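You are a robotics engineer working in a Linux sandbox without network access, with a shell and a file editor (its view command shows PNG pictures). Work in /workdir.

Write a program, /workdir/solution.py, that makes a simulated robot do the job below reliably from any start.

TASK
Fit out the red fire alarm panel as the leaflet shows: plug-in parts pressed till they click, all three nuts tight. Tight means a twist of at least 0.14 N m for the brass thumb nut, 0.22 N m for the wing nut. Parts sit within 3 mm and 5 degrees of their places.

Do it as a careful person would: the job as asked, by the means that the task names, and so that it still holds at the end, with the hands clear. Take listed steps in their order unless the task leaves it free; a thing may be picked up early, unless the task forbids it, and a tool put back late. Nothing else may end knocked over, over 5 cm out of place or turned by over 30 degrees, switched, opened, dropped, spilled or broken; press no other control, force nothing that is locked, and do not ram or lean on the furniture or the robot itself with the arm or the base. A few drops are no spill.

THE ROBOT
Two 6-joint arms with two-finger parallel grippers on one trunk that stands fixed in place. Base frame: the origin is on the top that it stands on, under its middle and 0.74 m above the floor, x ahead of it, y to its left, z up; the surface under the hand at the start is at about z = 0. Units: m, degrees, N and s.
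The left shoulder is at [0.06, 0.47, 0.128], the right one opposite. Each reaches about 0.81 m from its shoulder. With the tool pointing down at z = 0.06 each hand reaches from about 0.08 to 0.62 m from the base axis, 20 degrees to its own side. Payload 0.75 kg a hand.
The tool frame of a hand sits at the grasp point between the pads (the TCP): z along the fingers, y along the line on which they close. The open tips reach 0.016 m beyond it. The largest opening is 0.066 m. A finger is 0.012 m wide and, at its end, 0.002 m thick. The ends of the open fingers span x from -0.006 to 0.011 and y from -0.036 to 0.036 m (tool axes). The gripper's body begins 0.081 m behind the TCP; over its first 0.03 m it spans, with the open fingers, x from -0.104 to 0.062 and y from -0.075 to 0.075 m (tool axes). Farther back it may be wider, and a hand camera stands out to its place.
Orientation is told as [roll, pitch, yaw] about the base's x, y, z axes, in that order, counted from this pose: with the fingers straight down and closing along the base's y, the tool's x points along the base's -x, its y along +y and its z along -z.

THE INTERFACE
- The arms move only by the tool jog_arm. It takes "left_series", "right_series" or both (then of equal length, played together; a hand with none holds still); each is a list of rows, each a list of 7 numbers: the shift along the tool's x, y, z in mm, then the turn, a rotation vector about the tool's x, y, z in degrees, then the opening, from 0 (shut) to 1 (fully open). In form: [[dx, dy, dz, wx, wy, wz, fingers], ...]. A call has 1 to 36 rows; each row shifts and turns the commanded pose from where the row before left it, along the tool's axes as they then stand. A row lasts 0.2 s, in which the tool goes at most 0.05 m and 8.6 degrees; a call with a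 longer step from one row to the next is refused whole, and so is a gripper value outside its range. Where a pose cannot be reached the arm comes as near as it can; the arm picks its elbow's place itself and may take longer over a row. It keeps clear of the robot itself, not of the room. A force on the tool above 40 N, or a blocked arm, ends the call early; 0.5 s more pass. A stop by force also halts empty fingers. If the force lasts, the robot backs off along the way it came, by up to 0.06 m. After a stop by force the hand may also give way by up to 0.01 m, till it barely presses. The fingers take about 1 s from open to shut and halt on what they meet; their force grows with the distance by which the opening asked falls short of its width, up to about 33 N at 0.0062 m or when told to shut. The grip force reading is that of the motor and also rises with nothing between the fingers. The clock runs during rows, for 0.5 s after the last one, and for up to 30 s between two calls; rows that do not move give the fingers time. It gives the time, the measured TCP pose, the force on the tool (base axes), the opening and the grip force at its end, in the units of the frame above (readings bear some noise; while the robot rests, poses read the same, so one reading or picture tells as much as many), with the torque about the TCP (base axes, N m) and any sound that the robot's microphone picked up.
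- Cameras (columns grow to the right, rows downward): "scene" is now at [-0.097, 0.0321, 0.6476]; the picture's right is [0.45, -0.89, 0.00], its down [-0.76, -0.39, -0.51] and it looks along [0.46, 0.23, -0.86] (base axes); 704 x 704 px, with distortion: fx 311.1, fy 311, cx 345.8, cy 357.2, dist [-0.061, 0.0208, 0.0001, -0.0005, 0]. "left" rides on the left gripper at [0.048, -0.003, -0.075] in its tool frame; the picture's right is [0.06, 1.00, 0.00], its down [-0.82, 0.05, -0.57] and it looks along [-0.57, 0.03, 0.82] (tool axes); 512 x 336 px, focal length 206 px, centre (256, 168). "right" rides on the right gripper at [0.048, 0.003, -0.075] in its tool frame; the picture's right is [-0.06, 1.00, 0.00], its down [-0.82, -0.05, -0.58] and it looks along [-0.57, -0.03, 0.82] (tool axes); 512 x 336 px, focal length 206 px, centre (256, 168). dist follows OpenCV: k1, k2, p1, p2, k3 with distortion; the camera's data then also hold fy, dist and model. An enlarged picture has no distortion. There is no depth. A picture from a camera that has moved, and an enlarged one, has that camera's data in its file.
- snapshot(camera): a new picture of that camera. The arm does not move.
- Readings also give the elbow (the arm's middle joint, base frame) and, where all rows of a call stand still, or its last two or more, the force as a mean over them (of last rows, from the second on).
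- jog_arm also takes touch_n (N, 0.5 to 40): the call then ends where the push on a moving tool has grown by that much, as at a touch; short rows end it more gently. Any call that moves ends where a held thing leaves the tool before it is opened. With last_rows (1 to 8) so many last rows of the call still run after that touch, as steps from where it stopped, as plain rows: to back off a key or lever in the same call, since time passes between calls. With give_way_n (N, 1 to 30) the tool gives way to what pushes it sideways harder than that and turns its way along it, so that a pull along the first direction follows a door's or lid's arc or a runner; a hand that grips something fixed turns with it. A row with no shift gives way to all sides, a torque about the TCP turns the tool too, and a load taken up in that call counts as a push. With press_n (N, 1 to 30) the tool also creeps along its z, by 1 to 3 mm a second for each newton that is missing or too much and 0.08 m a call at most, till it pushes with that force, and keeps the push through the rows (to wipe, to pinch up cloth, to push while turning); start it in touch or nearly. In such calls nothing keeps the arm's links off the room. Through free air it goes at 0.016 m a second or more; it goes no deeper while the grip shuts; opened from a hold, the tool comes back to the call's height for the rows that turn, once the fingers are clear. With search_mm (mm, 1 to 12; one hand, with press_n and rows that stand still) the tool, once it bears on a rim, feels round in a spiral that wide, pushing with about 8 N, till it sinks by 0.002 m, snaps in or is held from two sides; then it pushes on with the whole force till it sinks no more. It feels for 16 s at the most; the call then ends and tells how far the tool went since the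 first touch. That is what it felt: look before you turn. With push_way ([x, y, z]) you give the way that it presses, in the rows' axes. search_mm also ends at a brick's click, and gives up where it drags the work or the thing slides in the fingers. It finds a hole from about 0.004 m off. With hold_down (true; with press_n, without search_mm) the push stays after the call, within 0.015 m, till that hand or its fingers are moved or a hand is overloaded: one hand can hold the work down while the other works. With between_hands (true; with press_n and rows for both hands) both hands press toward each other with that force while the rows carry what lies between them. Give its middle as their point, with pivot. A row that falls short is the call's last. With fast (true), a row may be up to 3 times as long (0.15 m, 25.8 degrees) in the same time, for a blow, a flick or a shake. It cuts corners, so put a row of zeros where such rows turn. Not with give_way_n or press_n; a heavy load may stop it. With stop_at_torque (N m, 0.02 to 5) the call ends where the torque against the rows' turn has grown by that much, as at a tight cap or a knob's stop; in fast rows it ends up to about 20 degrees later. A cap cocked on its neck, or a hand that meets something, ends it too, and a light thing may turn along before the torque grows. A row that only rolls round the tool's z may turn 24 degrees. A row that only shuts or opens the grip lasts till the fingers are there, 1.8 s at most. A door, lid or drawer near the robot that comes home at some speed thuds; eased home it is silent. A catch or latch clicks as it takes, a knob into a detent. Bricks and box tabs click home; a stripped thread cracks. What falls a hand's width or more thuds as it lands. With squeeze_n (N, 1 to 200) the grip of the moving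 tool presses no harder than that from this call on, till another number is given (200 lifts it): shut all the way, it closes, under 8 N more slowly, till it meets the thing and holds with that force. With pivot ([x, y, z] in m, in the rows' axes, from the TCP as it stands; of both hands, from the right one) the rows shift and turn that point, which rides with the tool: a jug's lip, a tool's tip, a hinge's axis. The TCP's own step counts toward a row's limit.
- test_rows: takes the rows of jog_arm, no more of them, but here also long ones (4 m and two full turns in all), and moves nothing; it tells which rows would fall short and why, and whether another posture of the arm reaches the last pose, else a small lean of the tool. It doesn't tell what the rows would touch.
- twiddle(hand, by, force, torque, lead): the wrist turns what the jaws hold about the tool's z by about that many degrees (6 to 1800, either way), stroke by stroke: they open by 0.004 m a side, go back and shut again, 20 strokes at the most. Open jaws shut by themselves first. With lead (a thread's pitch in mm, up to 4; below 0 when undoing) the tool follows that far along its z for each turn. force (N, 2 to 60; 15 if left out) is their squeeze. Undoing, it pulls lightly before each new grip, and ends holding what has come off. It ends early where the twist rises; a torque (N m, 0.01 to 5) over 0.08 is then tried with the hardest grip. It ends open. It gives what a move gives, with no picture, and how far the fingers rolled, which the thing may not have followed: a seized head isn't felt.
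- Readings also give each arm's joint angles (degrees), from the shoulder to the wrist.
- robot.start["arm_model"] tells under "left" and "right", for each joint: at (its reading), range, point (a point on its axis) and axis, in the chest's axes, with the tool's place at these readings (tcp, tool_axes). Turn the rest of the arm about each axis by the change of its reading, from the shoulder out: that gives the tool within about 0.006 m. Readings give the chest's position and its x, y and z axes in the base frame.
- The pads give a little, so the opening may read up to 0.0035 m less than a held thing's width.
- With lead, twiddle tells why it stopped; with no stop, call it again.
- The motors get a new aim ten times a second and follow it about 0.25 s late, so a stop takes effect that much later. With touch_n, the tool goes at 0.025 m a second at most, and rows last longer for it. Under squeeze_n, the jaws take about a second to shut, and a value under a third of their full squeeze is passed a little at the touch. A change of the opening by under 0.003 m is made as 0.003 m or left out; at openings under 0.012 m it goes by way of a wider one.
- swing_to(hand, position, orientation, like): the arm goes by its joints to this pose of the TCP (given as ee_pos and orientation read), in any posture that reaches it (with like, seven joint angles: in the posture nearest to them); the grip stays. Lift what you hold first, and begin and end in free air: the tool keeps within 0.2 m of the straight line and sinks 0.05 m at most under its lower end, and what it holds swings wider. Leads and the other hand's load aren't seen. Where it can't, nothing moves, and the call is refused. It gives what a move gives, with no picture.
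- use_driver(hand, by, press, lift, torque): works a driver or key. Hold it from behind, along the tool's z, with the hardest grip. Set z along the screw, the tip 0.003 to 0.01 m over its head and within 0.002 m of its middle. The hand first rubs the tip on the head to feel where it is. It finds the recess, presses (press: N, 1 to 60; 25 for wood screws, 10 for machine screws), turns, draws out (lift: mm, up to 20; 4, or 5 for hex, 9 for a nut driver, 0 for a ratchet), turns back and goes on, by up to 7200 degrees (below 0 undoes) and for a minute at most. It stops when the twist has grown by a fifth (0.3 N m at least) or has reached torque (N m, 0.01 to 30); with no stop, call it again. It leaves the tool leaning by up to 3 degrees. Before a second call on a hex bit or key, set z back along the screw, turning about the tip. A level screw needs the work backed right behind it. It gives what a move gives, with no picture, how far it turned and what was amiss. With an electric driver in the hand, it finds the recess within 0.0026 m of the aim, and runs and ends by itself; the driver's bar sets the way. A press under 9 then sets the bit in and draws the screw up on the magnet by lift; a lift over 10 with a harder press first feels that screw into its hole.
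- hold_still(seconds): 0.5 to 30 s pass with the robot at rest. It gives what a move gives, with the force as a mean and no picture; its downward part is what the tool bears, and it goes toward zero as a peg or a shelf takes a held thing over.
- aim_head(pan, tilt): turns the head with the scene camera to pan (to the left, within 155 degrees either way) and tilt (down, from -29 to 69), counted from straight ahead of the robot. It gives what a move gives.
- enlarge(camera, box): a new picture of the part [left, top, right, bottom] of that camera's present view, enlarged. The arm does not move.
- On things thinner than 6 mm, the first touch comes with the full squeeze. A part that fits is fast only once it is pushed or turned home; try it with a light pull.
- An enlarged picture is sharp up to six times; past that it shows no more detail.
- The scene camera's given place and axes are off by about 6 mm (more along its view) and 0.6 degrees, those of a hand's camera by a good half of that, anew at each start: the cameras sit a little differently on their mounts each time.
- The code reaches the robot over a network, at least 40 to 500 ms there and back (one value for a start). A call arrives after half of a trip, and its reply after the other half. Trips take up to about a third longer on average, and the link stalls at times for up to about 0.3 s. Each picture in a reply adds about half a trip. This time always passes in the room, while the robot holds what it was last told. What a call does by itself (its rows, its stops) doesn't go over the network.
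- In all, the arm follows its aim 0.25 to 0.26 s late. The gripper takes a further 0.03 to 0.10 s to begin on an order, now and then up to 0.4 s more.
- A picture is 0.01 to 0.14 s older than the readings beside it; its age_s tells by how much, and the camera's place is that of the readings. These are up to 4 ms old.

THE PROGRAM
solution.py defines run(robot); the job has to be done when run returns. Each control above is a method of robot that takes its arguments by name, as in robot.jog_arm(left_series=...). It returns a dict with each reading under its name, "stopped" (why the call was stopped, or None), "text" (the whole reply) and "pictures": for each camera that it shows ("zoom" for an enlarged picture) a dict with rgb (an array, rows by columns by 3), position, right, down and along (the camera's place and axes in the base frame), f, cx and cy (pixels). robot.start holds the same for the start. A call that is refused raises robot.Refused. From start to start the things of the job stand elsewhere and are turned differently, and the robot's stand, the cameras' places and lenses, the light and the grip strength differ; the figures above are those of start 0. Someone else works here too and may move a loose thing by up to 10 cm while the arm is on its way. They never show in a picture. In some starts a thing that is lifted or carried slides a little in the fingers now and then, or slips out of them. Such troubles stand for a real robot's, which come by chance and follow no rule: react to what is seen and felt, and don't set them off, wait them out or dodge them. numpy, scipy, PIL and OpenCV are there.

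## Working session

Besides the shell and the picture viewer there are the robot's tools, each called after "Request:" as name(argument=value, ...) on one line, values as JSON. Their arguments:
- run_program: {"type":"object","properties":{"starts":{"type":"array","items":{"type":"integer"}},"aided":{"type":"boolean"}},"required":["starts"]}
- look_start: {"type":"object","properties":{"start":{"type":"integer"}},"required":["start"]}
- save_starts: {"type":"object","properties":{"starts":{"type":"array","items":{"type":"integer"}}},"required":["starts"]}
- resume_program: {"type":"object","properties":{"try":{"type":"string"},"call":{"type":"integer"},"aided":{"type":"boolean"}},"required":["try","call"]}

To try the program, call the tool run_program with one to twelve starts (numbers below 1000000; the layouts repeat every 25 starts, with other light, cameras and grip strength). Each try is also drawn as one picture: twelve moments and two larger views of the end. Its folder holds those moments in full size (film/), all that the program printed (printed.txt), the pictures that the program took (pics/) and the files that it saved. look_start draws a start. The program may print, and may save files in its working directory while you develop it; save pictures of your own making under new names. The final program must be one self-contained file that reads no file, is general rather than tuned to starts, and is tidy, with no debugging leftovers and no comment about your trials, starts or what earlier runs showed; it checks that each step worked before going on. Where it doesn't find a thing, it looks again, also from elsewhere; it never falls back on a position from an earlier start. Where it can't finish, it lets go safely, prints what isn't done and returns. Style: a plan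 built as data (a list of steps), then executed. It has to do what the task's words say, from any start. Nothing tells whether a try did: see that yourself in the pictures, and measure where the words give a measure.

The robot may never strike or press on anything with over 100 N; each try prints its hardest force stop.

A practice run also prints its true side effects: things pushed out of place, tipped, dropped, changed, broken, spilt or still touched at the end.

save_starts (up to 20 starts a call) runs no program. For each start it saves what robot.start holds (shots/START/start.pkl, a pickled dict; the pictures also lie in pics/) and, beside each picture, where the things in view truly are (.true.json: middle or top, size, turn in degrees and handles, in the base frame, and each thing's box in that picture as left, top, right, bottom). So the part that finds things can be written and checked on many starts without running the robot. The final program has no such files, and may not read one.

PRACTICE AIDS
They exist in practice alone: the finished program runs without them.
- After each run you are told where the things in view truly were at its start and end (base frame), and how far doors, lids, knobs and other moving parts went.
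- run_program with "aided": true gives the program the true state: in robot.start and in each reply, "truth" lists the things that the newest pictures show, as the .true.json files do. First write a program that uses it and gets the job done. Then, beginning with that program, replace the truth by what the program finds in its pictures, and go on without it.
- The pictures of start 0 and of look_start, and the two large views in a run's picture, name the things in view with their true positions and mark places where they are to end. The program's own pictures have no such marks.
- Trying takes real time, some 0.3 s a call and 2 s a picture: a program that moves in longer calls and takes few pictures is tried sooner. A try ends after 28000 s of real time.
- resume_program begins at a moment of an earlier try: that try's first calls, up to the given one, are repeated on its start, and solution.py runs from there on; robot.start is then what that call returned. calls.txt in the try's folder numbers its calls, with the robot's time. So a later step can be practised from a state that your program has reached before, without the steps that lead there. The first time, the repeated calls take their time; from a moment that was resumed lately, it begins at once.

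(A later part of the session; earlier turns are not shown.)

Request:
run_program(starts=[200,201,202,203,204,205,206,207,208,209,210,211])

```text
start 200: the program ran to its end; ended at 1049 s after 781 calls; force stops 0; side effects: none; picture: runs/030_start200/film.png
truly, at the start (base frame, m): red panel case middle [0.341, 0.292, 0.042], turned -89.0 degrees; main circuit board middle [0.233, 0.691, 0.028], turned -173.0 degrees; standby battery middle [0.483, 0.623, 0.031], turned -10.0 degrees; standby battery middle [0.517, 0.556, 0.031], turned -175.0 degrees; power supply middle [0.405, 0.517, 0.023], turned 86.0 degrees; yellow battery strap middle [0.492, 0.301, 0.006], turned -94.0 degrees; orange terminal plug middle [0.37, -0.095, 0.013], turned 48.0 degrees; blue terminal plug middle [0.502, 0.175, 0.007], turned 25.0 degrees; yellow terminal plug middle [0.136, 0.18, 0.007], turned -18.0 degrees; white terminal plug middle [0.211, 0.02, 0.013], turned -11.0 degrees; blue zone card middle [0.42, 0.063, 0.026], turned -90.0 degrees; blue zone card middle [0.42, 0.011, 0.026], turned -90.0 degrees; grey relay middle [0.275, 0.037, 0.014], turned 6.0 degrees; grey relay middle [0.419, -0.055, 0.014], turned -125.0 degrees; red fuse carrier middle [0.335, 0.099, 0.009], turned -27.0 degrees; red fuse carrier middle [0.347, -0.166, 0.005], turned -9.0 degrees
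truly, at the end (base frame, m): red panel case middle [0.341, 0.292, 0.042], turned -89.0 degrees; main circuit board middle [0.382, 0.314, 0.03], turned -89.0 degrees; standby battery middle [0.184, 0.219, 0.013], turned 101.0 degrees; standby battery middle [0.276, 0.378, 0.037], turned 91.0 degrees; power supply middle [0.405, 0.517, 0.023], turned 86.0 degrees; yellow battery strap middle [0.277, 0.323, 0.065], turned -89.0 degrees; orange terminal plug middle [0.37, -0.095, 0.013], turned 48.0 degrees; blue terminal plug middle [0.502, 0.175, 0.007], turned 25.0 degrees; yellow terminal plug middle [0.136, 0.18, 0.007], turned -18.0 degrees; white terminal plug middle [0.211, 0.02, 0.013], turned -11.0 degrees; blue zone card middle [0.42, 0.063, 0.026], turned -90.0 degrees; blue zone card middle [0.42, 0.011, 0.026], turned -90.0 degrees; grey relay middle [0.275, 0.037, 0.014], turned 6.0 degrees; grey relay middle [0.419, -0.055, 0.014], turned -125.0 degrees; red fuse carrier middle [0.335, 0.099, 0.009], turned -27.0 degrees; red fuse carrier middle [0.347, -0.166, 0.005], turned -9.0 degrees
Mishap: let fall.
Mishap: no battery is in sight.
Mishap: no battery is in sight.
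Mishap: no battery is in sight.
Mishap: no battery is in sight.
Mishap: the battery is not where it was.
Mishap: no battery is in sight.
Mishap: no battery is in sight.
Mishap: no battery is in sight.
Mishap: no battery is in sight.
Mishap: no battery is in sight.
FAILED 17
Mishap: let fall.
Mishap: let fall.
Mishap: the wing nut is not where it was.
Mishap: the wing nut is not where it was.
Mishap: the wing nut is not where it was.
Mishap: the wing nut is not where it was.
Mishap: the wing nut is not where it was.
FAILED 19
cpu 330 s, 340 MB

start 201: the program ran to its end; ended at 864 s after 506 calls; force stops 0; side effects: none; picture: runs/030_start201/film.png
truly, at the start (base frame, m): red panel case middle [0.35, 0.03, 0.042], turned -90.0 degrees; main circuit board middle [0.175, 0.295, 0.024], turned -7.0 degrees; standby battery middle [0.421, 0.315, 0.031], turned 150.0 degrees; standby battery middle [0.438, 0.43, 0.031], turned 62.0 degrees; power supply middle [0.614, 0.333, 0.023], turned 4.0 degrees; yellow battery strap middle [0.204, -0.071, 0.006], turned -94.0 degrees; orange terminal plug middle [0.487, -0.324, 0.01], turned 1.0 degrees; blue terminal plug middle [0.122, 0.052, 0.007], turned 51.0 degrees; yellow terminal plug middle [0.13, -0.12, 0.007], turned -16.0 degrees; white terminal plug middle [0.464, -0.268, 0.013], turned -43.0 degrees; blue zone card middle [0.42, -0.187, 0.026], turned -90.0 degrees; blue zone card middle [0.42, -0.239, 0.026], turned -90.0 degrees; grey relay middle [0.148, -0.049, 0.008], turned 99.0 degrees; grey relay middle [0.184, -0.395, 0.008], turned -97.0 degrees; red fuse carrier middle [0.532, -0.233, 0.005], turned -18.0 degrees; red fuse carrier middle [0.467, -0.214, 0.011], turned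 -117.0 degrees
truly, at the end (base frame, m): red panel case middle [0.349, 0.031, 0.042], turned -90.0 degrees; main circuit board middle [0.392, 0.051, 0.03], turned -90.0 degrees; standby battery middle [0.421, 0.315, 0.031], turned 150.0 degrees; standby battery middle [0.438, 0.43, 0.031], turned 62.0 degrees; power supply middle [0.401, -0.087, 0.029], turned 90.0 degrees; yellow battery strap middle [0.204, -0.071, 0.006], turned -94.0 degrees; orange terminal plug middle [0.487, -0.324, 0.01], turned 1.0 degrees; blue terminal plug middle [0.122, 0.052, 0.007], turned 51.0 degrees; yellow terminal plug middle [0.13, -0.12, 0.007], turned -16.0 degrees; white terminal plug middle [0.464, -0.268, 0.013], turned -43.0 degrees; blue zone card middle [0.42, -0.187, 0.026], turned -90.0 degrees; blue zone card middle [0.42, -0.239, 0.026], turned -90.0 degrees; grey relay middle [0.148, -0.049, 0.008], turned 99.0 degrees; grey relay middle [0.184, -0.395, 0.008], turned -97.0 degrees; red fuse carrier middle [0.532, -0.233, 0.005], turned -18.0 degrees; red fuse carrier middle [0.467, -0.214, 0.011], turned -117.0 degrees
Mishap: let fall.
Mishap: no thumb nut is in sight.
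Mishap: no thumb nut is in sight.
Mishap: out of the left arm's reach.
Mishap: no way to handle the thumb nut.
Mishap: the thumb nut is not where it was.
Mishap: the thumb nut is not where it was.
Mishap: the thumb nut is not where it was.
Mishap: the thumb nut is not where it was.
Mishap: no thumb nut is in sight.
FAILED 2
Mishap: let fall.
cpu 346 s, 333 MB

start 202: the program ran to its end; ended at 852 s after 556 calls; force stops 3, the hardest at 40 N; side effects: none; picture: runs/030_start202/film.png
truly, at the start (base frame, m): red panel case middle [0.336, 0.189, 0.042], turned -92.0 degrees; main circuit board middle [0.252, 0.566, 0.027], turned -93.0 degrees; standby battery middle [0.46, 0.545, 0.031], turned 85.0 degrees; standby battery middle [0.389, 0.448, 0.031], turned -96.0 degrees; power supply middle [0.163, 0.221, 0.023], turned -8.0 degrees; yellow battery strap middle [0.495, 0.218, 0.006], turned -88.0 degrees; orange terminal plug middle [0.51, -0.067, 0.007], turned 88.0 degrees; blue terminal plug middle [0.126, -0.152, 0.012], turned -138.0 degrees; yellow terminal plug middle [0.225, -0.096, 0.013], turned -63.0 degrees; white terminal plug middle [0.166, 0.094, 0.007], turned -169.0 degrees; blue zone card middle [0.342, -0.034, 0.026], turned -91.0 degrees; blue zone card middle [0.341, -0.086, 0.026], turned -91.0 degrees; grey relay middle [0.444, -0.077, 0.008], turned -15.0 degrees; grey relay middle [0.489, 0.094, 0.008], turned -36.0 degrees; red fuse carrier middle [0.489, 0.035, 0.005], turned -74.0 degrees; red fuse carrier middle [0.25, -0.052, 0.011], turned -17.0 degrees
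truly, at the end (base frame, m): red panel case middle [0.336, 0.189, 0.042], turned -92.0 degrees; main circuit board middle [0.381, 0.208, 0.03], turned -92.0 degrees; standby battery middle [0.273, 0.169, 0.037], turned -92.0 degrees; standby battery middle [0.278, 0.278, 0.037], turned 88.0 degrees; power supply middle [0.163, 0.221, 0.023], turned -8.0 degrees; yellow battery strap middle [0.2, 0.047, 0.04], turned 6.0 degrees; orange terminal plug middle [0.51, -0.067, 0.007], turned 88.0 degrees; blue terminal plug middle [0.126, -0.152, 0.012], turned -138.0 degrees; yellow terminal plug middle [0.225, -0.096, 0.013], turned -63.0 degrees; white terminal plug middle [0.166, 0.093, 0.007], turned -169.0 degrees; blue zone card middle [0.342, -0.034, 0.026], turned -91.0 degrees; blue zone card middle [0.341, -0.086, 0.026], turned -91.0 degrees; grey relay middle [0.444, -0.077, 0.008], turned -15.0 degrees; grey relay middle [0.489, 0.094, 0.008], turned -36.0 degrees; red fuse carrier middle [0.489, 0.035, 0.005], turned -74.0 degrees; red fuse carrier middle [0.25, -0.052, 0.011], turned -17.0 degrees
Mishap: let fall.
Mishap: the battery is not in its seat.
Mishap: the battery is not where it was.
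Mishap: the left arm was stopped: stopped in row 6 (left hand): the force on the tool passed its limit at 40 N (the readings are from after the stop); the commanded pose is now the measured one.
Mishap: the left arm was stopped: stopped in row 6 (left hand): the force on the tool passed its limit at 40 N (the readings are from after the stop); the commanded pose is now the measured one.
Mishap: the left arm was stopped: stopped in row 7 (left hand): the force on the tool passed its limit at 40 N (the readings are from after the stop); the commanded pose is now the measured one.
FAILED 16
Mishap: let fall.
Mishap: no way to handle the strap.
Mishap: no way to handle the strap.
Mishap: no way to handle the strap.
Mishap: the strap is not where it was.
Mishap: the strap is not where it was.
FAILED 18
Mishap: let fall.
cpu 131 s, 292 MB

start 203: the program ran to its end; ended at 544 s after 381 calls; force stops 0; side effects: none; picture: runs/030_start203/film.png
truly, at the start (base frame, m): red panel case middle [0.35, 0.13, 0.042], turned -90.0 degrees; main circuit board middle [0.296, 0.536, 0.028], turned 74.0 degrees; standby battery middle [0.577, 0.454, 0.031], turned -15.0 degrees; standby battery middle [0.443, 0.61, 0.031], turned 15.0 degrees; power supply middle [0.114, 0.315, 0.023], turned -152.0 degrees; yellow battery strap middle [0.505, 0.13, 0.006], turned -90.0 degrees; orange terminal plug middle [0.49, -0.26, 0.008], turned 79.0 degrees; blue terminal plug middle [0.148, -0.118, 0.007], turned 155.0 degrees; yellow terminal plug middle [0.195, -0.34, 0.007], turned 170.0 degrees; white terminal plug middle [0.354, -0.174, 0.013], turned -177.0 degrees; blue zone card middle [0.42, -0.087, 0.026], turned -90.0 degrees; blue zone card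 middle [0.42, -0.139, 0.026], turned -90.0 degrees; grey relay middle [0.346, -0.143, 0.014], turned 168.0 degrees; grey relay middle [0.155, -0.001, 0.008], turned -3.0 degrees; red fuse carrier middle [0.218, -0.062, 0.011], turned -155.0 degrees; red fuse carrier middle [0.305, -0.139, 0.011], turned 91.0 degrees
truly, at the end (base frame, m): red panel case middle [0.35, 0.13, 0.042], turned -90.0 degrees; main circuit board middle [0.392, 0.151, 0.03], turned -90.0 degrees; standby battery middle [0.577, 0.454, 0.031], turned -15.0 degrees; standby battery middle [0.443, 0.61, 0.031], turned 15.0 degrees; power supply middle [0.402, 0.012, 0.029], turned -90.0 degrees; yellow battery strap middle [0.505, 0.13, 0.006], turned -90.0 degrees; orange terminal plug middle [0.49, -0.26, 0.008], turned 79.0 degrees; blue terminal plug middle [0.148, -0.118, 0.007], turned 155.0 degrees; yellow terminal plug middle [0.195, -0.34, 0.007], turned 170.0 degrees; white terminal plug middle [0.354, -0.174, 0.013], turned -177.0 degrees; blue zone card middle [0.42, -0.087, 0.026], turned -90.0 degrees; blue zone card middle [0.42, -0.139, 0.026], turned -90.0 degrees; grey relay middle [0.346, -0.143, 0.014], turned 168.0 degrees; grey relay middle [0.155, -0.001, 0.008], turned -3.0 degrees; red fuse carrier middle [0.218, -0.062, 0.011], turned -155.0 degrees; red fuse carrier middle [0.305, -0.139, 0.011], turned 91.0 degrees
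Mishap: let fall.
Mishap: the thumb nut is not where it was.
Mishap: let fall.
Mishap: let fall.
Mishap: the power supply is not where it was.
cpu 225 s, 291 MB

start 204: the program ran to its end; ended at 1114 s after 759 calls; force stops 0; side effects: none; picture: runs/030_start204/film.png
truly, at the start (base frame, m): red panel case middle [0.35, -0.02, 0.042], turned -90.0 degrees; main circuit board middle [0.068, 0.238, 0.023], turned -168.0 degrees; standby battery middle [0.576, 0.309, 0.031], turned -113.0 degrees; standby battery middle [0.463, 0.353, 0.031], turned 53.0 degrees; power supply middle [0.301, 0.368, 0.023], turned -142.0 degrees; yellow battery strap middle [0.498, 0.041, 0.006], turned -91.0 degrees; orange terminal plug middle [0.127, -0.149, 0.007], turned -26.0 degrees; blue terminal plug middle [0.47, -0.231, 0.013], turned -90.0 degrees; yellow terminal plug middle [0.376, -0.378, 0.013], turned -58.0 degrees; white terminal plug middle [0.275, -0.487, 0.007], turned -118.0 degrees; blue zone card middle [0.42, -0.237, 0.026], turned -90.0 degrees; blue zone card middle [0.42, -0.289, 0.026], turned -90.0 degrees; grey relay middle [0.34, -0.507, 0.008], turned 94.0 degrees; grey relay middle [0.334, -0.46, 0.008], turned -95.0 degrees; red fuse carrier middle [0.167, -0.069, 0.005], turned -38.0 degrees; red fuse carrier middle [0.526, -0.319, 0.005], turned 35.0 degrees
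truly, at the end (base frame, m): red panel case middle [0.35, -0.02, 0.042], turned -90.0 degrees; main circuit board middle [0.392, -0.001, 0.03], turned -90.0 degrees; standby battery middle [0.287, 0.068, 0.037], turned 90.0 degrees; standby battery middle [0.502, 0.028, 0.025], turned -77.0 degrees; power supply middle [0.301, 0.368, 0.023], turned -142.0 degrees; yellow battery strap middle [0.498, 0.041, 0.006], turned -91.0 degrees; orange terminal plug middle [0.127, -0.149, 0.007], turned -26.0 degrees; blue terminal plug middle [0.47, -0.231, 0.013], turned -90.0 degrees; yellow terminal plug middle [0.376, -0.378, 0.013], turned -58.0 degrees; white terminal plug middle [0.275, -0.487, 0.007], turned -118.0 degrees; blue zone card middle [0.42, -0.237, 0.026], turned -90.0 degrees; blue zone card middle [0.42, -0.289, 0.026], turned -90.0 degrees; grey relay middle [0.34, -0.507, 0.008], turned 94.0 degrees; grey relay middle [0.334, -0.46, 0.008], turned -95.0 degrees; red fuse carrier middle [0.167, -0.069, 0.005], turned -38.0 degrees; red fuse carrier middle [0.526, -0.319, 0.005], turned 35.0 degrees
Mishap: let fall.
Mishap: no way to handle the battery.
Mishap: no way to handle the battery.
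Mishap: the battery is not where it was.
Mishap: no way to handle the battery.
Mishap: no battery is in sight.
Mishap: no battery is in sight.
FAILED 17
Mishap: the strap is not where it was.
Mishap: the strap is not where it was.
Mishap: the strap is not where it was.
Mishap: the strap is not where it was.
Mishap: the strap is not where it was.
Mishap: the strap is not where it was.
FAILED 18
Mishap: let fall.
Mishap: the wing nut is not where it was.
Mishap: the wing nut is not where it was.
Mishap: the wing nut is not where it was.
Mishap: the wing nut is not where it was.
Mishap: the wing nut is not where it was.
FAILED 19
cpu 331 s, 340 MB

start 205: the program ran to its end; ended at 958 s after 547 calls; force stops 0; side effects: none; picture: runs/030_start205/film.png
truly, at the start (base frame, m): red panel case middle [0.343, -0.008, 0.042], turned -90.0 degrees; main circuit board middle [0.158, 0.296, 0.024], turned -11.0 degrees; standby battery middle [0.501, 0.345, 0.031], turned 179.0 degrees; standby battery middle [0.49, 0.183, 0.031], turned -88.0 degrees; power supply middle [0.382, 0.336, 0.023], turned 170.0 degrees; yellow battery strap middle [0.501, -0.068, 0.006], turned -90.0 degrees; orange terminal plug middle [0.287, -0.251, 0.013], turned -75.0 degrees; blue terminal plug middle [0.462, -0.24, 0.013], turned 81.0 degrees; yellow terminal plug middle [0.148, -0.078, 0.007], turned -89.0 degrees; white terminal plug middle [0.322, -0.48, 0.007], turned -123.0 degrees; blue zone card middle [0.42, -0.237, 0.026], turned -90.0 degrees; blue zone card middle [0.42, -0.289, 0.026], turned -90.0 degrees; grey relay middle [0.105, -0.087, 0.008], turned -19.0 degrees; grey relay middle [0.213, -0.34, 0.014], turned 177.0 degrees; red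 fuse carrier middle [0.533, -0.301, 0.005], turned 154.0 degrees; red fuse carrier middle [0.165, -0.323, 0.005], turned -43.0 degrees
truly, at the end (base frame, m): red panel case middle [0.343, -0.008, 0.042], turned -90.0 degrees; main circuit board middle [0.387, 0.013, 0.03], turned -90.0 degrees; standby battery middle [0.501, 0.345, 0.031], turned 179.0 degrees; standby battery middle [0.49, 0.183, 0.031], turned -88.0 degrees; power supply middle [0.332, -0.076, 0.04], turned -4.0 degrees; yellow battery strap middle [0.501, -0.068, 0.006], turned -90.0 degrees; orange terminal plug middle [0.287, -0.251, 0.013], turned -75.0 degrees; blue terminal plug middle [0.462, -0.24, 0.013], turned 81.0 degrees; yellow terminal plug middle [0.148, -0.078, 0.007], turned -89.0 degrees; white terminal plug middle [0.322, -0.48, 0.007], turned -123.0 degrees; blue zone card middle [0.42, -0.237, 0.026], turned -90.0 degrees; blue zone card middle [0.42, -0.289, 0.026], turned -90.0 degrees; grey relay middle [0.105, -0.087, 0.008], turned -19.0 degrees; grey relay middle [0.213, -0.34, 0.014], turned 176.0 degrees; red fuse carrier middle [0.533, -0.301, 0.005], turned 154.0 degrees; red fuse carrier middle [0.165, -0.323, 0.005], turned -43.0 degrees
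Mishap: let fall.
Mishap: let fall.
Mishap: no way to handle the thumb nut.
Mishap: no way to handle the thumb nut.
Mishap: no way to handle the thumb nut.
Mishap: no way to handle the thumb nut.
Mishap: no way to handle the thumb nut.
FAILED 2
Mishap: let fall.
Mishap: the power supply is not where it was.
Mishap: the power supply is not where it was.
Mishap: the fingers missed the power supply.
Mishap: the power supply is not where it was.
Mishap: the power supply is not where it was.
FAILED 15
cpu 936 s, 474 MB

start 206: the program ran to its end; ended at 673 s after 494 calls; force stops 0; side effects: none; picture: runs/030_start206/film.png
truly, at the start (base frame, m): red panel case middle [0.35, -0.02, 0.042], turned -90.0 degrees; main circuit board middle [0.223, 0.291, 0.029], turned -118.0 degrees; standby battery middle [0.405, 0.402, 0.031], turned -25.0 degrees; standby battery middle [0.583, 0.344, 0.031], turned 25.0 degrees; power supply middle [0.391, 0.223, 0.023], turned 102.0 degrees; yellow battery strap middle [0.548, 0.249, 0.006], turned 173.0 degrees; orange terminal plug middle [0.421, -0.388, 0.013], turned 114.0 degrees; blue terminal plug middle [0.427, -0.322, 0.013], turned -42.0 degrees; yellow terminal plug middle [0.136, -0.312, 0.007], turned 44.0 degrees; white terminal plug middle [0.641, -0.395, 0.007], turned 158.0 degrees; blue zone card middle [0.42, -0.237, 0.026], turned -90.0 degrees; blue zone card middle [0.42, -0.289, 0.026], turned -90.0 degrees; grey relay middle [0.182, 0.053, 0.008], turned 57.0 degrees; grey relay middle [0.466, -0.473, 0.008], turned -135.0 degrees; red fuse carrier middle [0.437, -0.203, 0.009], turned -177.0 degrees; red fuse carrier middle [0.175, -0.098, 0.005], turned 110.0 degrees
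truly, at the end (base frame, m): red panel case middle [0.35, -0.02, 0.042], turned -90.0 degrees; main circuit board middle [0.393, -0.001, 0.03], turned -90.0 degrees; standby battery middle [0.287, 0.067, 0.037], turned -90.0 degrees; standby battery middle [0.288, -0.043, 0.037], turned -90.0 degrees; power supply middle [0.391, 0.223, 0.023], turned 102.0 degrees; yellow battery strap middle [0.288, 0.011, 0.065], turned 90.0 degrees; orange terminal plug middle [0.421, -0.388, 0.013], turned 114.0 degrees; blue terminal plug middle [0.427, -0.322, 0.013], turned -41.0 degrees; yellow terminal plug middle [0.136, -0.312, 0.007], turned 44.0 degrees; white terminal plug middle [0.641, -0.395, 0.007], turned 158.0 degrees; blue zone card middle [0.42, -0.237, 0.026], turned -90.0 degrees; blue zone card middle [0.42, -0.289, 0.026], turned -90.0 degrees; grey relay middle [0.182, 0.053, 0.008], turned 57.0 degrees; grey relay middle [0.466, -0.473, 0.008], turned -135.0 degrees; red fuse carrier middle [0.437, -0.203, 0.009], turned -177.0 degrees; red fuse carrier middle [0.175, -0.098, 0.005], turned 110.0 degrees
Mishap: out of the left arm's reach.
Mishap: the strap is not where it was.
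Mishap: the strap is not where it was.
Mishap: let fall.
Mishap: the fingers did not get round the strap.
Mishap: the fingers did not get round the wing nut.
Mishap: let fall.
cpu 89 s, 293 MB

start 207: the program ran to its end; ended at 646 s after 481 calls; force stops 0; side effects: none; picture: runs/030_start207/film.png
truly, at the start (base frame, m): red panel case middle [0.34, 0.285, 0.042], turned -94.0 degrees; main circuit board middle [0.188, 0.654, 0.029], turned 55.0 degrees; standby battery middle [0.436, 0.607, 0.031], turned -14.0 degrees; standby battery middle [0.466, 0.68, 0.031], turned 154.0 degrees; power supply middle [0.382, 0.528, 0.023], turned -74.0 degrees; yellow battery strap middle [0.501, 0.299, 0.006], turned -87.0 degrees; orange terminal plug middle [0.392, -0.122, 0.013], turned -59.0 degrees; blue terminal plug middle [0.366, 0.063, 0.013], turned -83.0 degrees; yellow terminal plug middle [0.501, 0.064, 0.007], turned 18.0 degrees; white terminal plug middle [0.347, -0.101, 0.013], turned 54.0 degrees; blue zone card middle [0.415, 0.044, 0.026], turned -90.0 degrees; blue zone card middle [0.415, -0.008, 0.026], turned -90.0 degrees; grey relay middle [0.456, 0.079, 0.012], turned 90.0 degrees; grey relay middle [0.142, 0.173, 0.008], turned -92.0 degrees; red fuse carrier middle [0.11, 0.088, 0.005], turned -12.0 degrees; red fuse carrier middle [0.125, 0.231, 0.005], turned -87.0 degrees
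truly, at the end (base frame, m): red panel case middle [0.34, 0.285, 0.042], turned -94.0 degrees; main circuit board middle [0.384, 0.302, 0.03], turned -94.0 degrees; standby battery middle [0.436, 0.607, 0.031], turned -14.0 degrees; power supply middle [0.384, 0.163, 0.029], turned -94.0 degrees; yellow battery strap middle [0.501, 0.299, 0.006], turned -87.0 degrees; orange terminal plug middle [0.392, -0.122, 0.013], turned -59.0 degrees; blue terminal plug middle [0.366, 0.063, 0.013], turned -83.0 degrees; yellow terminal plug middle [0.501, 0.064, 0.007], turned 18.0 degrees; white terminal plug middle [0.347, -0.101, 0.013], turned 54.0 degrees; blue zone card middle [0.415, 0.044, 0.026], turned -90.0 degrees; blue zone card middle [0.415, -0.008, 0.026], turned -90.0 degrees; grey relay middle [0.456, 0.079, 0.012], turned 90.0 degrees; grey relay middle [0.142, 0.173, 0.008], turned -92.0 degrees; red fuse carrier middle [0.11, 0.088, 0.005], turned -12.0 degrees; red fuse carrier middle [0.125, 0.231, 0.005], turned -87.0 degrees; round buzzer middle [0.159, 0.325, 0.008], turned 17.0 degrees
Mishap: let fall.
Mishap: the thumb nut is not where it was.
Mishap: let fall.
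Mishap: no thumb nut is in sight.
Mishap: no thumb nut is in sight.
Mishap: no thumb nut is in sight.
Mishap: no thumb nut is in sight.
FAILED 2
Mishap: let fall.
cpu 131 s, 332 MB

start 208: the program ran to its end; ended at 747 s after 475 calls; force stops 0; side effects: none; picture: runs/030_start208/film.png
truly, at the start (base frame, m): red panel case middle [0.211, 0.195, 0.042], turned -85.0 degrees; main circuit board middle [0.384, 0.564, 0.014], turned 76.0 degrees; standby battery middle [0.398, 0.383, 0.031], turned 108.0 degrees; standby battery middle [0.579, 0.499, 0.031], turned 66.0 degrees; power supply middle [0.427, 0.203, 0.023], turned 7.0 degrees; yellow battery strap middle [0.497, 0.137, 0.006], turned -90.0 degrees; orange terminal plug middle [0.128, -0.041, 0.007], turned 124.0 degrees; blue terminal plug middle [0.459, 0.025, 0.007], turned -14.0 degrees; yellow terminal plug middle [0.417, -0.265, 0.007], turned 159.0 degrees; white terminal plug middle [0.119, -0.19, 0.007], turned -46.0 degrees; blue zone card middle [0.42, -0.037, 0.026], turned -90.0 degrees; blue zone card middle [0.42, -0.089, 0.026], turned -90.0 degrees; grey relay middle [0.522, -0.264, 0.008], turned -74.0 degrees; grey relay middle [0.265, 0.006, 0.011], turned 90.0 degrees; red fuse carrier middle [0.266, -0.105, 0.011], turned 82.0 degrees; red fuse carrier middle [0.168, 0.004, 0.005], turned -89.0 degrees
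truly, at the end (base frame, m): red panel case middle [0.211, 0.195, 0.042], turned -85.0 degrees; main circuit board middle [0.252, 0.219, 0.03], turned -85.0 degrees; standby battery middle [0.151, 0.166, 0.037], turned -85.0 degrees; standby battery middle [0.14, 0.276, 0.037], turned -85.0 degrees; power supply middle [0.427, 0.203, 0.023], turned 7.0 degrees; yellow battery strap middle [0.476, 0.216, 0.006], turned -91.0 degrees; orange terminal plug middle [0.128, -0.041, 0.007], turned 124.0 degrees; blue terminal plug middle [0.459, 0.025, 0.007], turned -14.0 degrees; yellow terminal plug middle [0.417, -0.265, 0.007], turned 159.0 degrees; white terminal plug middle [0.119, -0.19, 0.007], turned -46.0 degrees; blue zone card middle [0.42, -0.037, 0.026], turned -90.0 degrees; blue zone card middle [0.42, -0.089, 0.026], turned -90.0 degrees; grey relay middle [0.522, -0.264, 0.008], turned -74.0 degrees; grey relay middle [0.265, 0.006, 0.011], turned 90.0 degrees; red fuse carrier middle [0.266, -0.105, 0.011], turned 82.0 degrees; red fuse carrier middle [0.168, 0.004, 0.005], turned -89.0 degrees
Mishap: let fall.
Mishap: the fingers missed the strap.
Mishap: the fingers did not get round the strap.
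Mishap: the fingers did not get round the strap.
Mishap: the fingers did not get round the strap.
Mishap: the fingers did not get round the strap.
Mishap: the fingers did not get round the strap.
FAILED 18
Mishap: let fall.
cpu 64 s, 288 MB

start 209: the program ran to its end; ended at 451 s after 290 calls; force stops 0; side effects: none; picture: runs/030_start209/film.png
truly, at the start (base frame, m): red panel case middle [0.336, 0.285, 0.042], turned -95.0 degrees; main circuit board middle [0.224, 0.711, 0.026], turned 53.0 degrees; standby battery middle [0.435, 0.687, 0.031], turned 85.0 degrees; standby battery middle [0.522, 0.589, 0.031], turned 103.0 degrees; power supply middle [0.449, 0.555, 0.023], turned -1.0 degrees; yellow battery strap middle [0.505, 0.28, 0.006], turned -90.0 degrees; orange terminal plug middle [0.449, -0.019, 0.013], turned -30.0 degrees; blue terminal plug middle [0.283, 0.053, 0.013], turned -152.0 degrees; yellow terminal plug middle [0.445, -0.162, 0.007], turned -111.0 degrees; white terminal plug middle [0.16, 0.065, 0.007], turned 78.0 degrees; blue zone card middle [0.42, 0.063, 0.026], turned -90.0 degrees; blue zone card middle [0.42, 0.011, 0.026], turned -90.0 degrees; grey relay middle [0.102, 0.321, 0.008], turned 51.0 degrees; grey relay middle [0.598, 0.034, 0.008], turned -102.0 degrees; red fuse carrier middle [0.402, -0.15, 0.005], turned 105.0 degrees; red fuse carrier middle [0.537, -0.01, 0.005], turned -6.0 degrees
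truly, at the end (base frame, m): red panel case middle [0.336, 0.285, 0.042], turned -95.0 degrees; main circuit board middle [0.38, 0.301, 0.03], turned -95.0 degrees; power supply middle [0.376, 0.164, 0.029], turned -95.0 degrees; yellow battery strap middle [0.505, 0.28, 0.006], turned -90.0 degrees; orange terminal plug middle [0.449, -0.019, 0.013], turned -30.0 degrees; blue terminal plug middle [0.283, 0.053, 0.013], turned -152.0 degrees; yellow terminal plug middle [0.54, -0.168, 0.007], turned -112.0 degrees; white terminal plug middle [0.16, 0.065, 0.007], turned 78.0 degrees; blue zone card middle [0.42, 0.063, 0.026], turned -90.0 degrees; blue zone card middle [0.42, 0.011, 0.026], turned -90.0 degrees; grey relay middle [0.102, 0.321, 0.008], turned 51.0 degrees; grey relay middle [0.598, 0.034, 0.008], turned -102.0 degrees; red fuse carrier middle [0.402, -0.15, 0.005], turned 105.0 degrees; red fuse carrier middle [0.537, -0.01, 0.005], turned -6.0 degrees; round buzzer middle [0.502, 0.158, 0.008], turned -136.0 degrees; wing nut middle [0.226, -0.095, 0.013], turned -102.0 degrees
Mishap: let fall.
Mishap: let fall.
Mishap: let fall.
Mishap: the power supply is not in its seat.
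cpu 47 s, 290 MB

start 210: the program ran to its end; ended at 698 s after 416 calls; force stops 0; side effects: none; picture: runs/030_start210/film.png
truly, at the start (base frame, m): red panel case middle [0.334, -0.01, 0.042], turned -88.0 degrees; main circuit board middle [0.275, 0.333, 0.029], turned -92.0 degrees; standby battery middle [0.153, 0.284, 0.031], turned 132.0 degrees; standby battery middle [0.525, 0.401, 0.031], turned -41.0 degrees; power supply middle [0.403, 0.207, 0.023], turned 105.0 degrees; yellow battery strap middle [0.497, 0.058, 0.006], turned -83.0 degrees; orange terminal plug middle [0.285, -0.216, 0.013], turned 31.0 degrees; blue terminal plug middle [0.331, -0.407, 0.018], turned -78.0 degrees; yellow terminal plug middle [0.106, -0.102, 0.007], turned -122.0 degrees; white terminal plug middle [0.347, -0.471, 0.007], turned 124.0 degrees; blue zone card middle [0.42, -0.237, 0.026], turned -90.0 degrees; blue zone card middle [0.42, -0.289, 0.026], turned -90.0 degrees; grey relay middle [0.174, -0.009, 0.008], turned 169.0 degrees; grey relay middle [0.308, -0.42, 0.014], turned -87.0 degrees; red fuse carrier middle [0.049, -0.18, 0.005], turned 58.0 degrees; red fuse carrier middle [0.065, -0.318, 0.005], turned -155.0 degrees
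truly, at the end (base frame, m): red panel case middle [0.334, -0.011, 0.042], turned -88.0 degrees; main circuit board middle [0.376, 0.012, 0.03], turned -88.0 degrees; standby battery middle [0.273, -0.036, 0.037], turned -89.0 degrees; standby battery middle [0.27, 0.075, 0.037], turned 91.0 degrees; power supply middle [0.403, 0.207, 0.023], turned 105.0 degrees; yellow battery strap middle [0.271, 0.019, 0.065], turned -88.0 degrees; orange terminal plug middle [0.285, -0.216, 0.013], turned 31.0 degrees; blue terminal plug middle [0.331, -0.407, 0.018], turned -78.0 degrees; yellow terminal plug middle [0.106, -0.102, 0.007], turned -122.0 degrees; white terminal plug middle [0.347, -0.471, 0.007], turned 124.0 degrees; blue zone card middle [0.42, -0.237, 0.026], turned -90.0 degrees; blue zone card middle [0.42, -0.289, 0.026], turned -90.0 degrees; grey relay middle [0.174, -0.009, 0.008], turned 169.0 degrees; grey relay middle [0.308, -0.42, 0.014], turned -87.0 degrees; red fuse carrier middle [0.049, -0.18, 0.005], turned 58.0 degrees; red fuse carrier middle [0.065, -0.318, 0.005], turned -155.0 degrees
Mishap: out of the left arm's reach.
Mishap: out of the left arm's reach.
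Mishap: let fall.
cpu 68 s, 286 MB

start 211: the program ran to its end; ended at 863 s after 504 calls; force stops 0; side effects: none; picture: runs/030_start211/film.png
truly, at the start (base frame, m): red panel case middle [0.35, 0.03, 0.042], turned -90.0 degrees; main circuit board middle [0.252, 0.321, 0.029], turned 151.0 degrees; standby battery middle [0.522, 0.315, 0.031], turned -68.0 degrees; standby battery middle [0.423, 0.512, 0.031], turned 67.0 degrees; power supply middle [0.144, 0.057, 0.023], turned 173.0 degrees; yellow battery strap middle [0.499, -0.018, 0.006], turned -95.0 degrees; orange terminal plug middle [0.159, -0.212, 0.007], turned 33.0 degrees; blue terminal plug middle [0.562, -0.264, 0.007], turned 132.0 degrees; yellow terminal plug middle [0.32, -0.229, 0.013], turned -103.0 degrees; white terminal plug middle [0.465, -0.409, 0.007], turned 101.0 degrees; blue zone card middle [0.42, -0.187, 0.026], turned -90.0 degrees; blue zone card middle [0.42, -0.239, 0.026], turned -90.0 degrees; grey relay middle [0.459, -0.356, 0.014], turned 21.0 degrees; grey relay middle [0.142, -0.276, 0.008], turned 104.0 degrees; red fuse carrier middle [0.199, 0.008, 0.005], turned -21.0 degrees; red fuse carrier middle [0.139, -0.128, 0.005], turned -29.0 degrees
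truly, at the end (base frame, m): red panel case middle [0.35, 0.03, 0.042], turned -90.0 degrees; main circuit board middle [0.393, 0.051, 0.03], turned -90.0 degrees; standby battery middle [0.522, 0.315, 0.031], turned -68.0 degrees; standby battery middle [0.423, 0.512, 0.031], turned 67.0 degrees; power supply middle [0.12, 0.0, 0.023], turned 60.0 degrees; yellow battery strap middle [0.499, -0.018, 0.006], turned -95.0 degrees; orange terminal plug middle [0.159, -0.212, 0.007], turned 33.0 degrees; blue terminal plug middle [0.562, -0.264, 0.007], turned 132.0 degrees; yellow terminal plug middle [0.32, -0.229, 0.013], turned -103.0 degrees; white terminal plug middle [0.465, -0.409, 0.007], turned 101.0 degrees; blue zone card middle [0.42, -0.187, 0.026], turned -90.0 degrees; blue zone card middle [0.42, -0.239, 0.026], turned -90.0 degrees; grey relay middle [0.459, -0.356, 0.014], turned 28.0 degrees; grey relay middle [0.142, -0.276, 0.008], turned 104.0 degrees; red fuse carrier middle [0.199, 0.008, 0.005], turned -21.0 degrees; red fuse carrier middle [0.139, -0.128, 0.005], turned -29.0 degrees
Mishap: out of the left arm's reach.
Mishap: let fall.
Mishap: no way to handle the thumb nut.
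Mishap: no way to handle the thumb nut.
Mishap: no way to handle the thumb nut.
Mishap: no way to handle the thumb nut.
Mishap: no way to handle the thumb nut.
FAILED 2
Mishap: the right arm was stopped: stopped in row 6 (right hand): the held thing left the tool; the commanded pose is now the measured one.
Mishap: let fall.
Mishap: the power supply did not enter its seat.
Mishap: the power supply did not enter its seat.
Mishap: the power supply did not enter its seat.
Mishap: the power supply did not enter its seat.
FAILED 15
cpu 260 s, 305 MB
```

```bash
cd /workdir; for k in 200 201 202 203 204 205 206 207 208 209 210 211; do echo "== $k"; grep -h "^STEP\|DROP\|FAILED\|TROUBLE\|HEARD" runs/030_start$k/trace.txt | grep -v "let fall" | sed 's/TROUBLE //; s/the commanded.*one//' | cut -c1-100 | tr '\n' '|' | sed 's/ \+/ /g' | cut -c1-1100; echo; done
```

```text
== 200
STEP 0 circuit board 0.0108s|STEP 16 battery 0.0163s|DROP battery on the way [ 99.7 -46.9 109. ]|no battery is in sight #69 [0.01, 0.01, 0.01, 0.0]|no battery is in sight #85 [0.0, 0.0, 0.04, 0.05]|no battery is in sight #101 [0.01, 0.02, 0.01, 0.01]|no battery is in sight #117 [0.01, 0.0, 0.01, 0.0]|STEP 17 battery 0.0419s|the battery is not where it was #141 [0.16, 0.43, 0.17, 0.46]|no battery is in sight #167 [0.0, 0.0, 0.0, 0.0]|no battery is in sight #183 [0.0, 0.0, 0.01, 0.0]|no battery is in sight #199 [0.16, 0.07, 0.0, 0.0]|no battery is in sight #215 [0.0, 0.0, 0.0, 0.01]|no battery is in sight #231 [0.0, 0.0, 0.0, 0.0]|FAILED 17|STEP 18 strap 0.0647s|DROP strap on the way [119. 49.9 73.1]|STEP 19 wing nut 0.0725s|DROP wing nut on the way [137.9 -10.8 61.5]|the wing nut is not where it was #281 [0.24, 0.21, 0.17, 0.15]|the wing nut is not where it was #293 [0.35, 0.22, 0.29, 0.25]|the wing nut is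 not where it was #318 [0.28, 0.34, 0.31, 0.27]|the wing nut is not where it was #330 [0.32, 0.33, 0.32, 0.23]|the wing nut is not where it was #342 [0.11, 0.1, 0.09, 0.09]|FAILED 19

== 201
STEP 0 circuit board 0.0120s|STEP 1 thumb nut 0.0177s|DROP thumb nut on the way [-35.9 91.9 71.6]|no thumb nut is in sight #73 [0.0, 0.01, 0.02, 0.01]|no thumb nut is in sight #89 [0.08, 0.0, 0.0, 0.09]|out of the left arm's reach #101 [0.57]|STEP 2 thumb nut 0.0453s|no way to handle the thumb nut #106 [0.26, 0.34, 0.34, 0.35]|the thumb nut is not where it was #127 [0.32, 0.16, 0.29, 0.3]|the thumb nut is not where it was #136 [0.25, 0.34, 0.3, 0.28]|the thumb nut is not where it was #149 [0.21, 0.2, 0.37, 0.18]|the thumb nut is not where it was #151 [0.24, 0.23, 0.24, 0.26]|no thumb nut is in sight #177 [0.2, 0.22, 0.23, 0.23]|FAILED 2|STEP 15 power supply 0.0779s|DROP power supply over seat [118. 51.8 43.2]|

== 202
STEP 0 circuit board 0.0127s|STEP 16 battery 0.0208s|DROP battery over seat [-87. -61.9 42.1]|the battery is not in its seat #54 [0.68, 0.26]|the battery is not where it was #56 [0.41, 0.39, 0.38, 0.65]|the left arm was stopped: stopped in row 6 (left hand): the force on the tool passed its limit at 40|the left arm was stopped: stopped in row 6 (left hand): the force on the tool passed its limit at 40|the left arm was stopped: stopped in row 7 (left hand): the force on the tool passed its limit at 40|FAILED 16|STEP 17 battery 0.0379s|STEP 18 strap 0.0424s|DROP strap on the way [ 95.4 -59. 91.4]|no way to handle the strap #101 [0.77, 0.77, 0.76, 0.79]|no way to handle the strap #113 [0.17, 0.61, 0.62, 0.5]|no way to handle the strap #125 [0.55, 0.53, 0.53, 0.7]|the strap is not where it was #137 [0.41, 0.51, 0.51, 0.36]|the strap is not where it was #149 [0.57, 0.57, 0.32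, 0.28]|FAILED 18|STEP 19 wing nut 0.0657s|DROP wing nut over seat [-32. -62. 99.3]|

== 203
STEP 0 circuit board 0.0110s|STEP 1 thumb nut 0.0169s|DROP thumb nut on the way [-112.3 -84.1 104.6]| HEARD [('heard', 'thud')] 195.0|the thumb nut is not where it was #58 [0.09, 0.09, 0.08, 0.03]|DROP thumb nut over seat [-114.9 78.5 54.8]|STEP 2 thumb nut 0.0302s|STEP 15 power supply 0.0418s|DROP power supply on the way [-105. -44.2 65.8]|the power supply is not where it was #102 [0.22, 0.27, 0.29, 0.26]|

== 204
STEP 0 circuit board 0.0111s|STEP 16 battery 0.0165s|DROP battery on the way [-60.9 77.1 79.5]|out of the left arm's reach #53 [0.89]|STEP 17 battery 0.0249s|no way to handle the battery #67 [0.48, 0.21, 0.23, 0.22]|no way to handle the battery #79 [0.7, 0.7, 0.7]|the battery is not where it was #91 [0.32, 0.35, 0.38, 0.4]|no way to handle the battery #116 [0.45, 0.75, 0.12, 0.12]|no battery is in sight #142 [0.0, 0.0, 0.0, 0.0]|no battery is in sight #158 [0.0, 0.0, 0.0, 0.0]|FAILED 17|STEP 18 strap 0.0512s|the strap is not where it was #160 [0.25, 0.23, 0.35, 0.14]|the strap is not where it was #172 [0.19, 0.19, 0.18, 0.21]|the strap is not where it was #185 [0.38, 0.53, 0.51, 0.33]|the strap is not where it was #197 [0.31, 0.28, 0.27, 0.19]|the strap is not where it was #222 [0.28, 0.27, 0.34, 0.22]|the strap is not where it was #234 [0.19, 0.2, 0.28, 0.18]|FAILED 18|STEP 19 wing nut 0.0743s|DROP wing nut on the way [-37.4 7.8 102.7]|the wing nut is not where it was #277 [0.14, 0.14, 0.14, 0.15]|the wing nut is not where it was #279 [0.18, 0.18, 0.16, 0.15]|the wing nut is not whe

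== 205
STEP 0 circuit board 0.0108s|STEP 1 thumb nut 0.0164s|DROP thumb nut on the way [-20. -35.8 102.4]|STEP 2 thumb nut 0.0376s|DROP thumb nut on the way [94.7 -5.9 78.8]|no way to handle the thumb nut #84 [0.78, 0.79, 0.78, 0.75]|no way to handle the thumb nut #96 [0.79, 0.79, 0.79, 0.78]|no way to handle the thumb nut #108 [0.79, 0.79, 0.79, 0.79]|no way to handle the thumb nut #120 [0.79, 0.79, 0.27, 0.78]|no way to handle the thumb nut #132 [0.8, 0.8, 0.8, 0.79]|FAILED 2|STEP 15 power supply 0.0732s|DROP power supply on the way [27.1 6.1 86.9]|the power supply is not where it was #156 [0.25, 0.24, 0.25, 0.25]|the power supply is not where it was #168 [0.23, 0.22, 0.11, 0.23]|the fingers missed the power supply #183 [0.5, 0.26, 0.43]|the power supply is not where it was #186 [0.44, 0.53, 0.42]|the power supply is not where it was #190 [0.49, 0.43, 0.53]|FAILED 15|

== 206
STEP 0 circuit board 0.0109s|STEP 16 battery 0.0166s|out of the left arm's reach #53 [0.8]|STEP 17 battery 0.0214s|STEP 18 strap 0.0256s|the strap is not where it was #69 [0.04, 0.05, 0.05, 0.05]|the strap is not where it was #71 [0.07, 0.06, 0.06, 0.03]|DROP strap on the way [ -6.9 -15.1 95.1]|the fingers did not get round the strap #110 [0.46, 0.46, 0.47, 0.46]|STEP 19 wing nut 0.0573s|the fingers did not get round the wing nut #129 [0.73]|DROP wing nut over seat [-32. -61.9 115.3]|

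== 207
STEP 0 circuit board 0.099s|STEP 1 thumb nut 0.0178s|DROP thumb nut over seat [-113.8 79.3 53.9]|STEP 2 thumb nut 0.0211s|the thumb nut is not where it was #65 [0.1, 0.09, 0.09, 0.03]|DROP thumb nut on the way [116.6 -79. 75.4]|no thumb nut is in sight #96 [0.18, 0.18, 0.22, 0.27]|no thumb nut is in sight #112 [0.13, 0.1, 0.13, 0.13]|no thumb nut is in sight #128 [0.15, 0.1, 0.09, 0.11]|no thumb nut is in sight #144 [0.17, 0.18, 0.17, 0.12]|FAILED 2|STEP 15 power supply 0.0415s|DROP power supply on the way [ -7.7 -32.5 104.6]|

== 208
STEP 0 circuit board 0.0116s|STEP 16 battery 0.0195s|DROP battery on the way [ 91.2 -40.2 108.3]|STEP 17 battery 0.0293s|STEP 18 strap 0.0479s|the fingers missed the strap #91 [0.46, 0.46, 0.46]|the fingers did not get round the strap #95 [0.55, 0.57, 0.57]|the fingers did not get round the strap #97 [0.7]|the fingers did not get round the strap #99 [0.76]|the fingers did not get round the strap #101 [0.55, 0.51, 0.56]|the fingers did not get round the strap #103 [0.63]|FAILED 18|STEP 19 wing nut 0.0649s|DROP wing nut over seat [-32.1 -61.9 118.4]|

== 209
STEP 0 circuit board 0.0114s|STEP 1 thumb nut 0.0187s|DROP thumb nut over seat [-113.3 78.8 56.9]|STEP 2 thumb nut 0.0227s|DROP thumb nut on the way [-89.6 -27.3 104.9]| HEARD [('heard', 'thud')] 298.6|STEP 15 power supply 0.0360s|DROP power supply over seat [118.1 52.1 45.5]|the power supply is not in its seat #80 [0.31, 0.25, 0.3, 0.21]|

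== 210
STEP 0 circuit board 0.0138s|STEP 16 battery 0.0214s|out of the left arm's reach #53 [0.86]|STEP 17 battery 0.0281s|STEP 18 strap 0.0344s|out of the left arm's reach #71 [0.8]|STEP 19 wing nut 0.0404s|DROP wing nut on the way [51.4 -2.2 96.4]|

== 211
STEP 0 circuit board 0.0114s|STEP 1 thumb nut 0.0175s|out of the left arm's reach #57 [0.6]|STEP 2 thumb nut 0.0258s|DROP thumb nut on the way [127.9 38.2 100.1]| HEARD [('heard', 'thud')] 283.8|no way to handle the thumb nut #70 [0.74, 0.73, 0.74, 0.72]|no way to handle the thumb nut #82 [0.73, 0.73, 0.73, 0.72]|no way to handle the thumb nut #94 [0.72, 0.72, 0.72, 0.71]|no way to handle the thumb nut #109 [0.79, 0.79, 0.79, 0.78]|no way to handle the thumb nut #124 [0.7, 0.7, 0.7, 0.7]|FAILED 2|STEP 15 power supply 0.0572s|the right arm was stopped: stopped in row 6 (right hand): the held thing left the tool; #138 [0.77,|DROP power supply over seat [118. 52.1 36.2]|the power supply did not enter its seat #149 [0.83]|the power supply did not enter its seat #152 [0.84]|the power supply did not enter its seat #161 [0.83]|the power supply did not enter its seat #164 [0.85]|FAILED 15|
```

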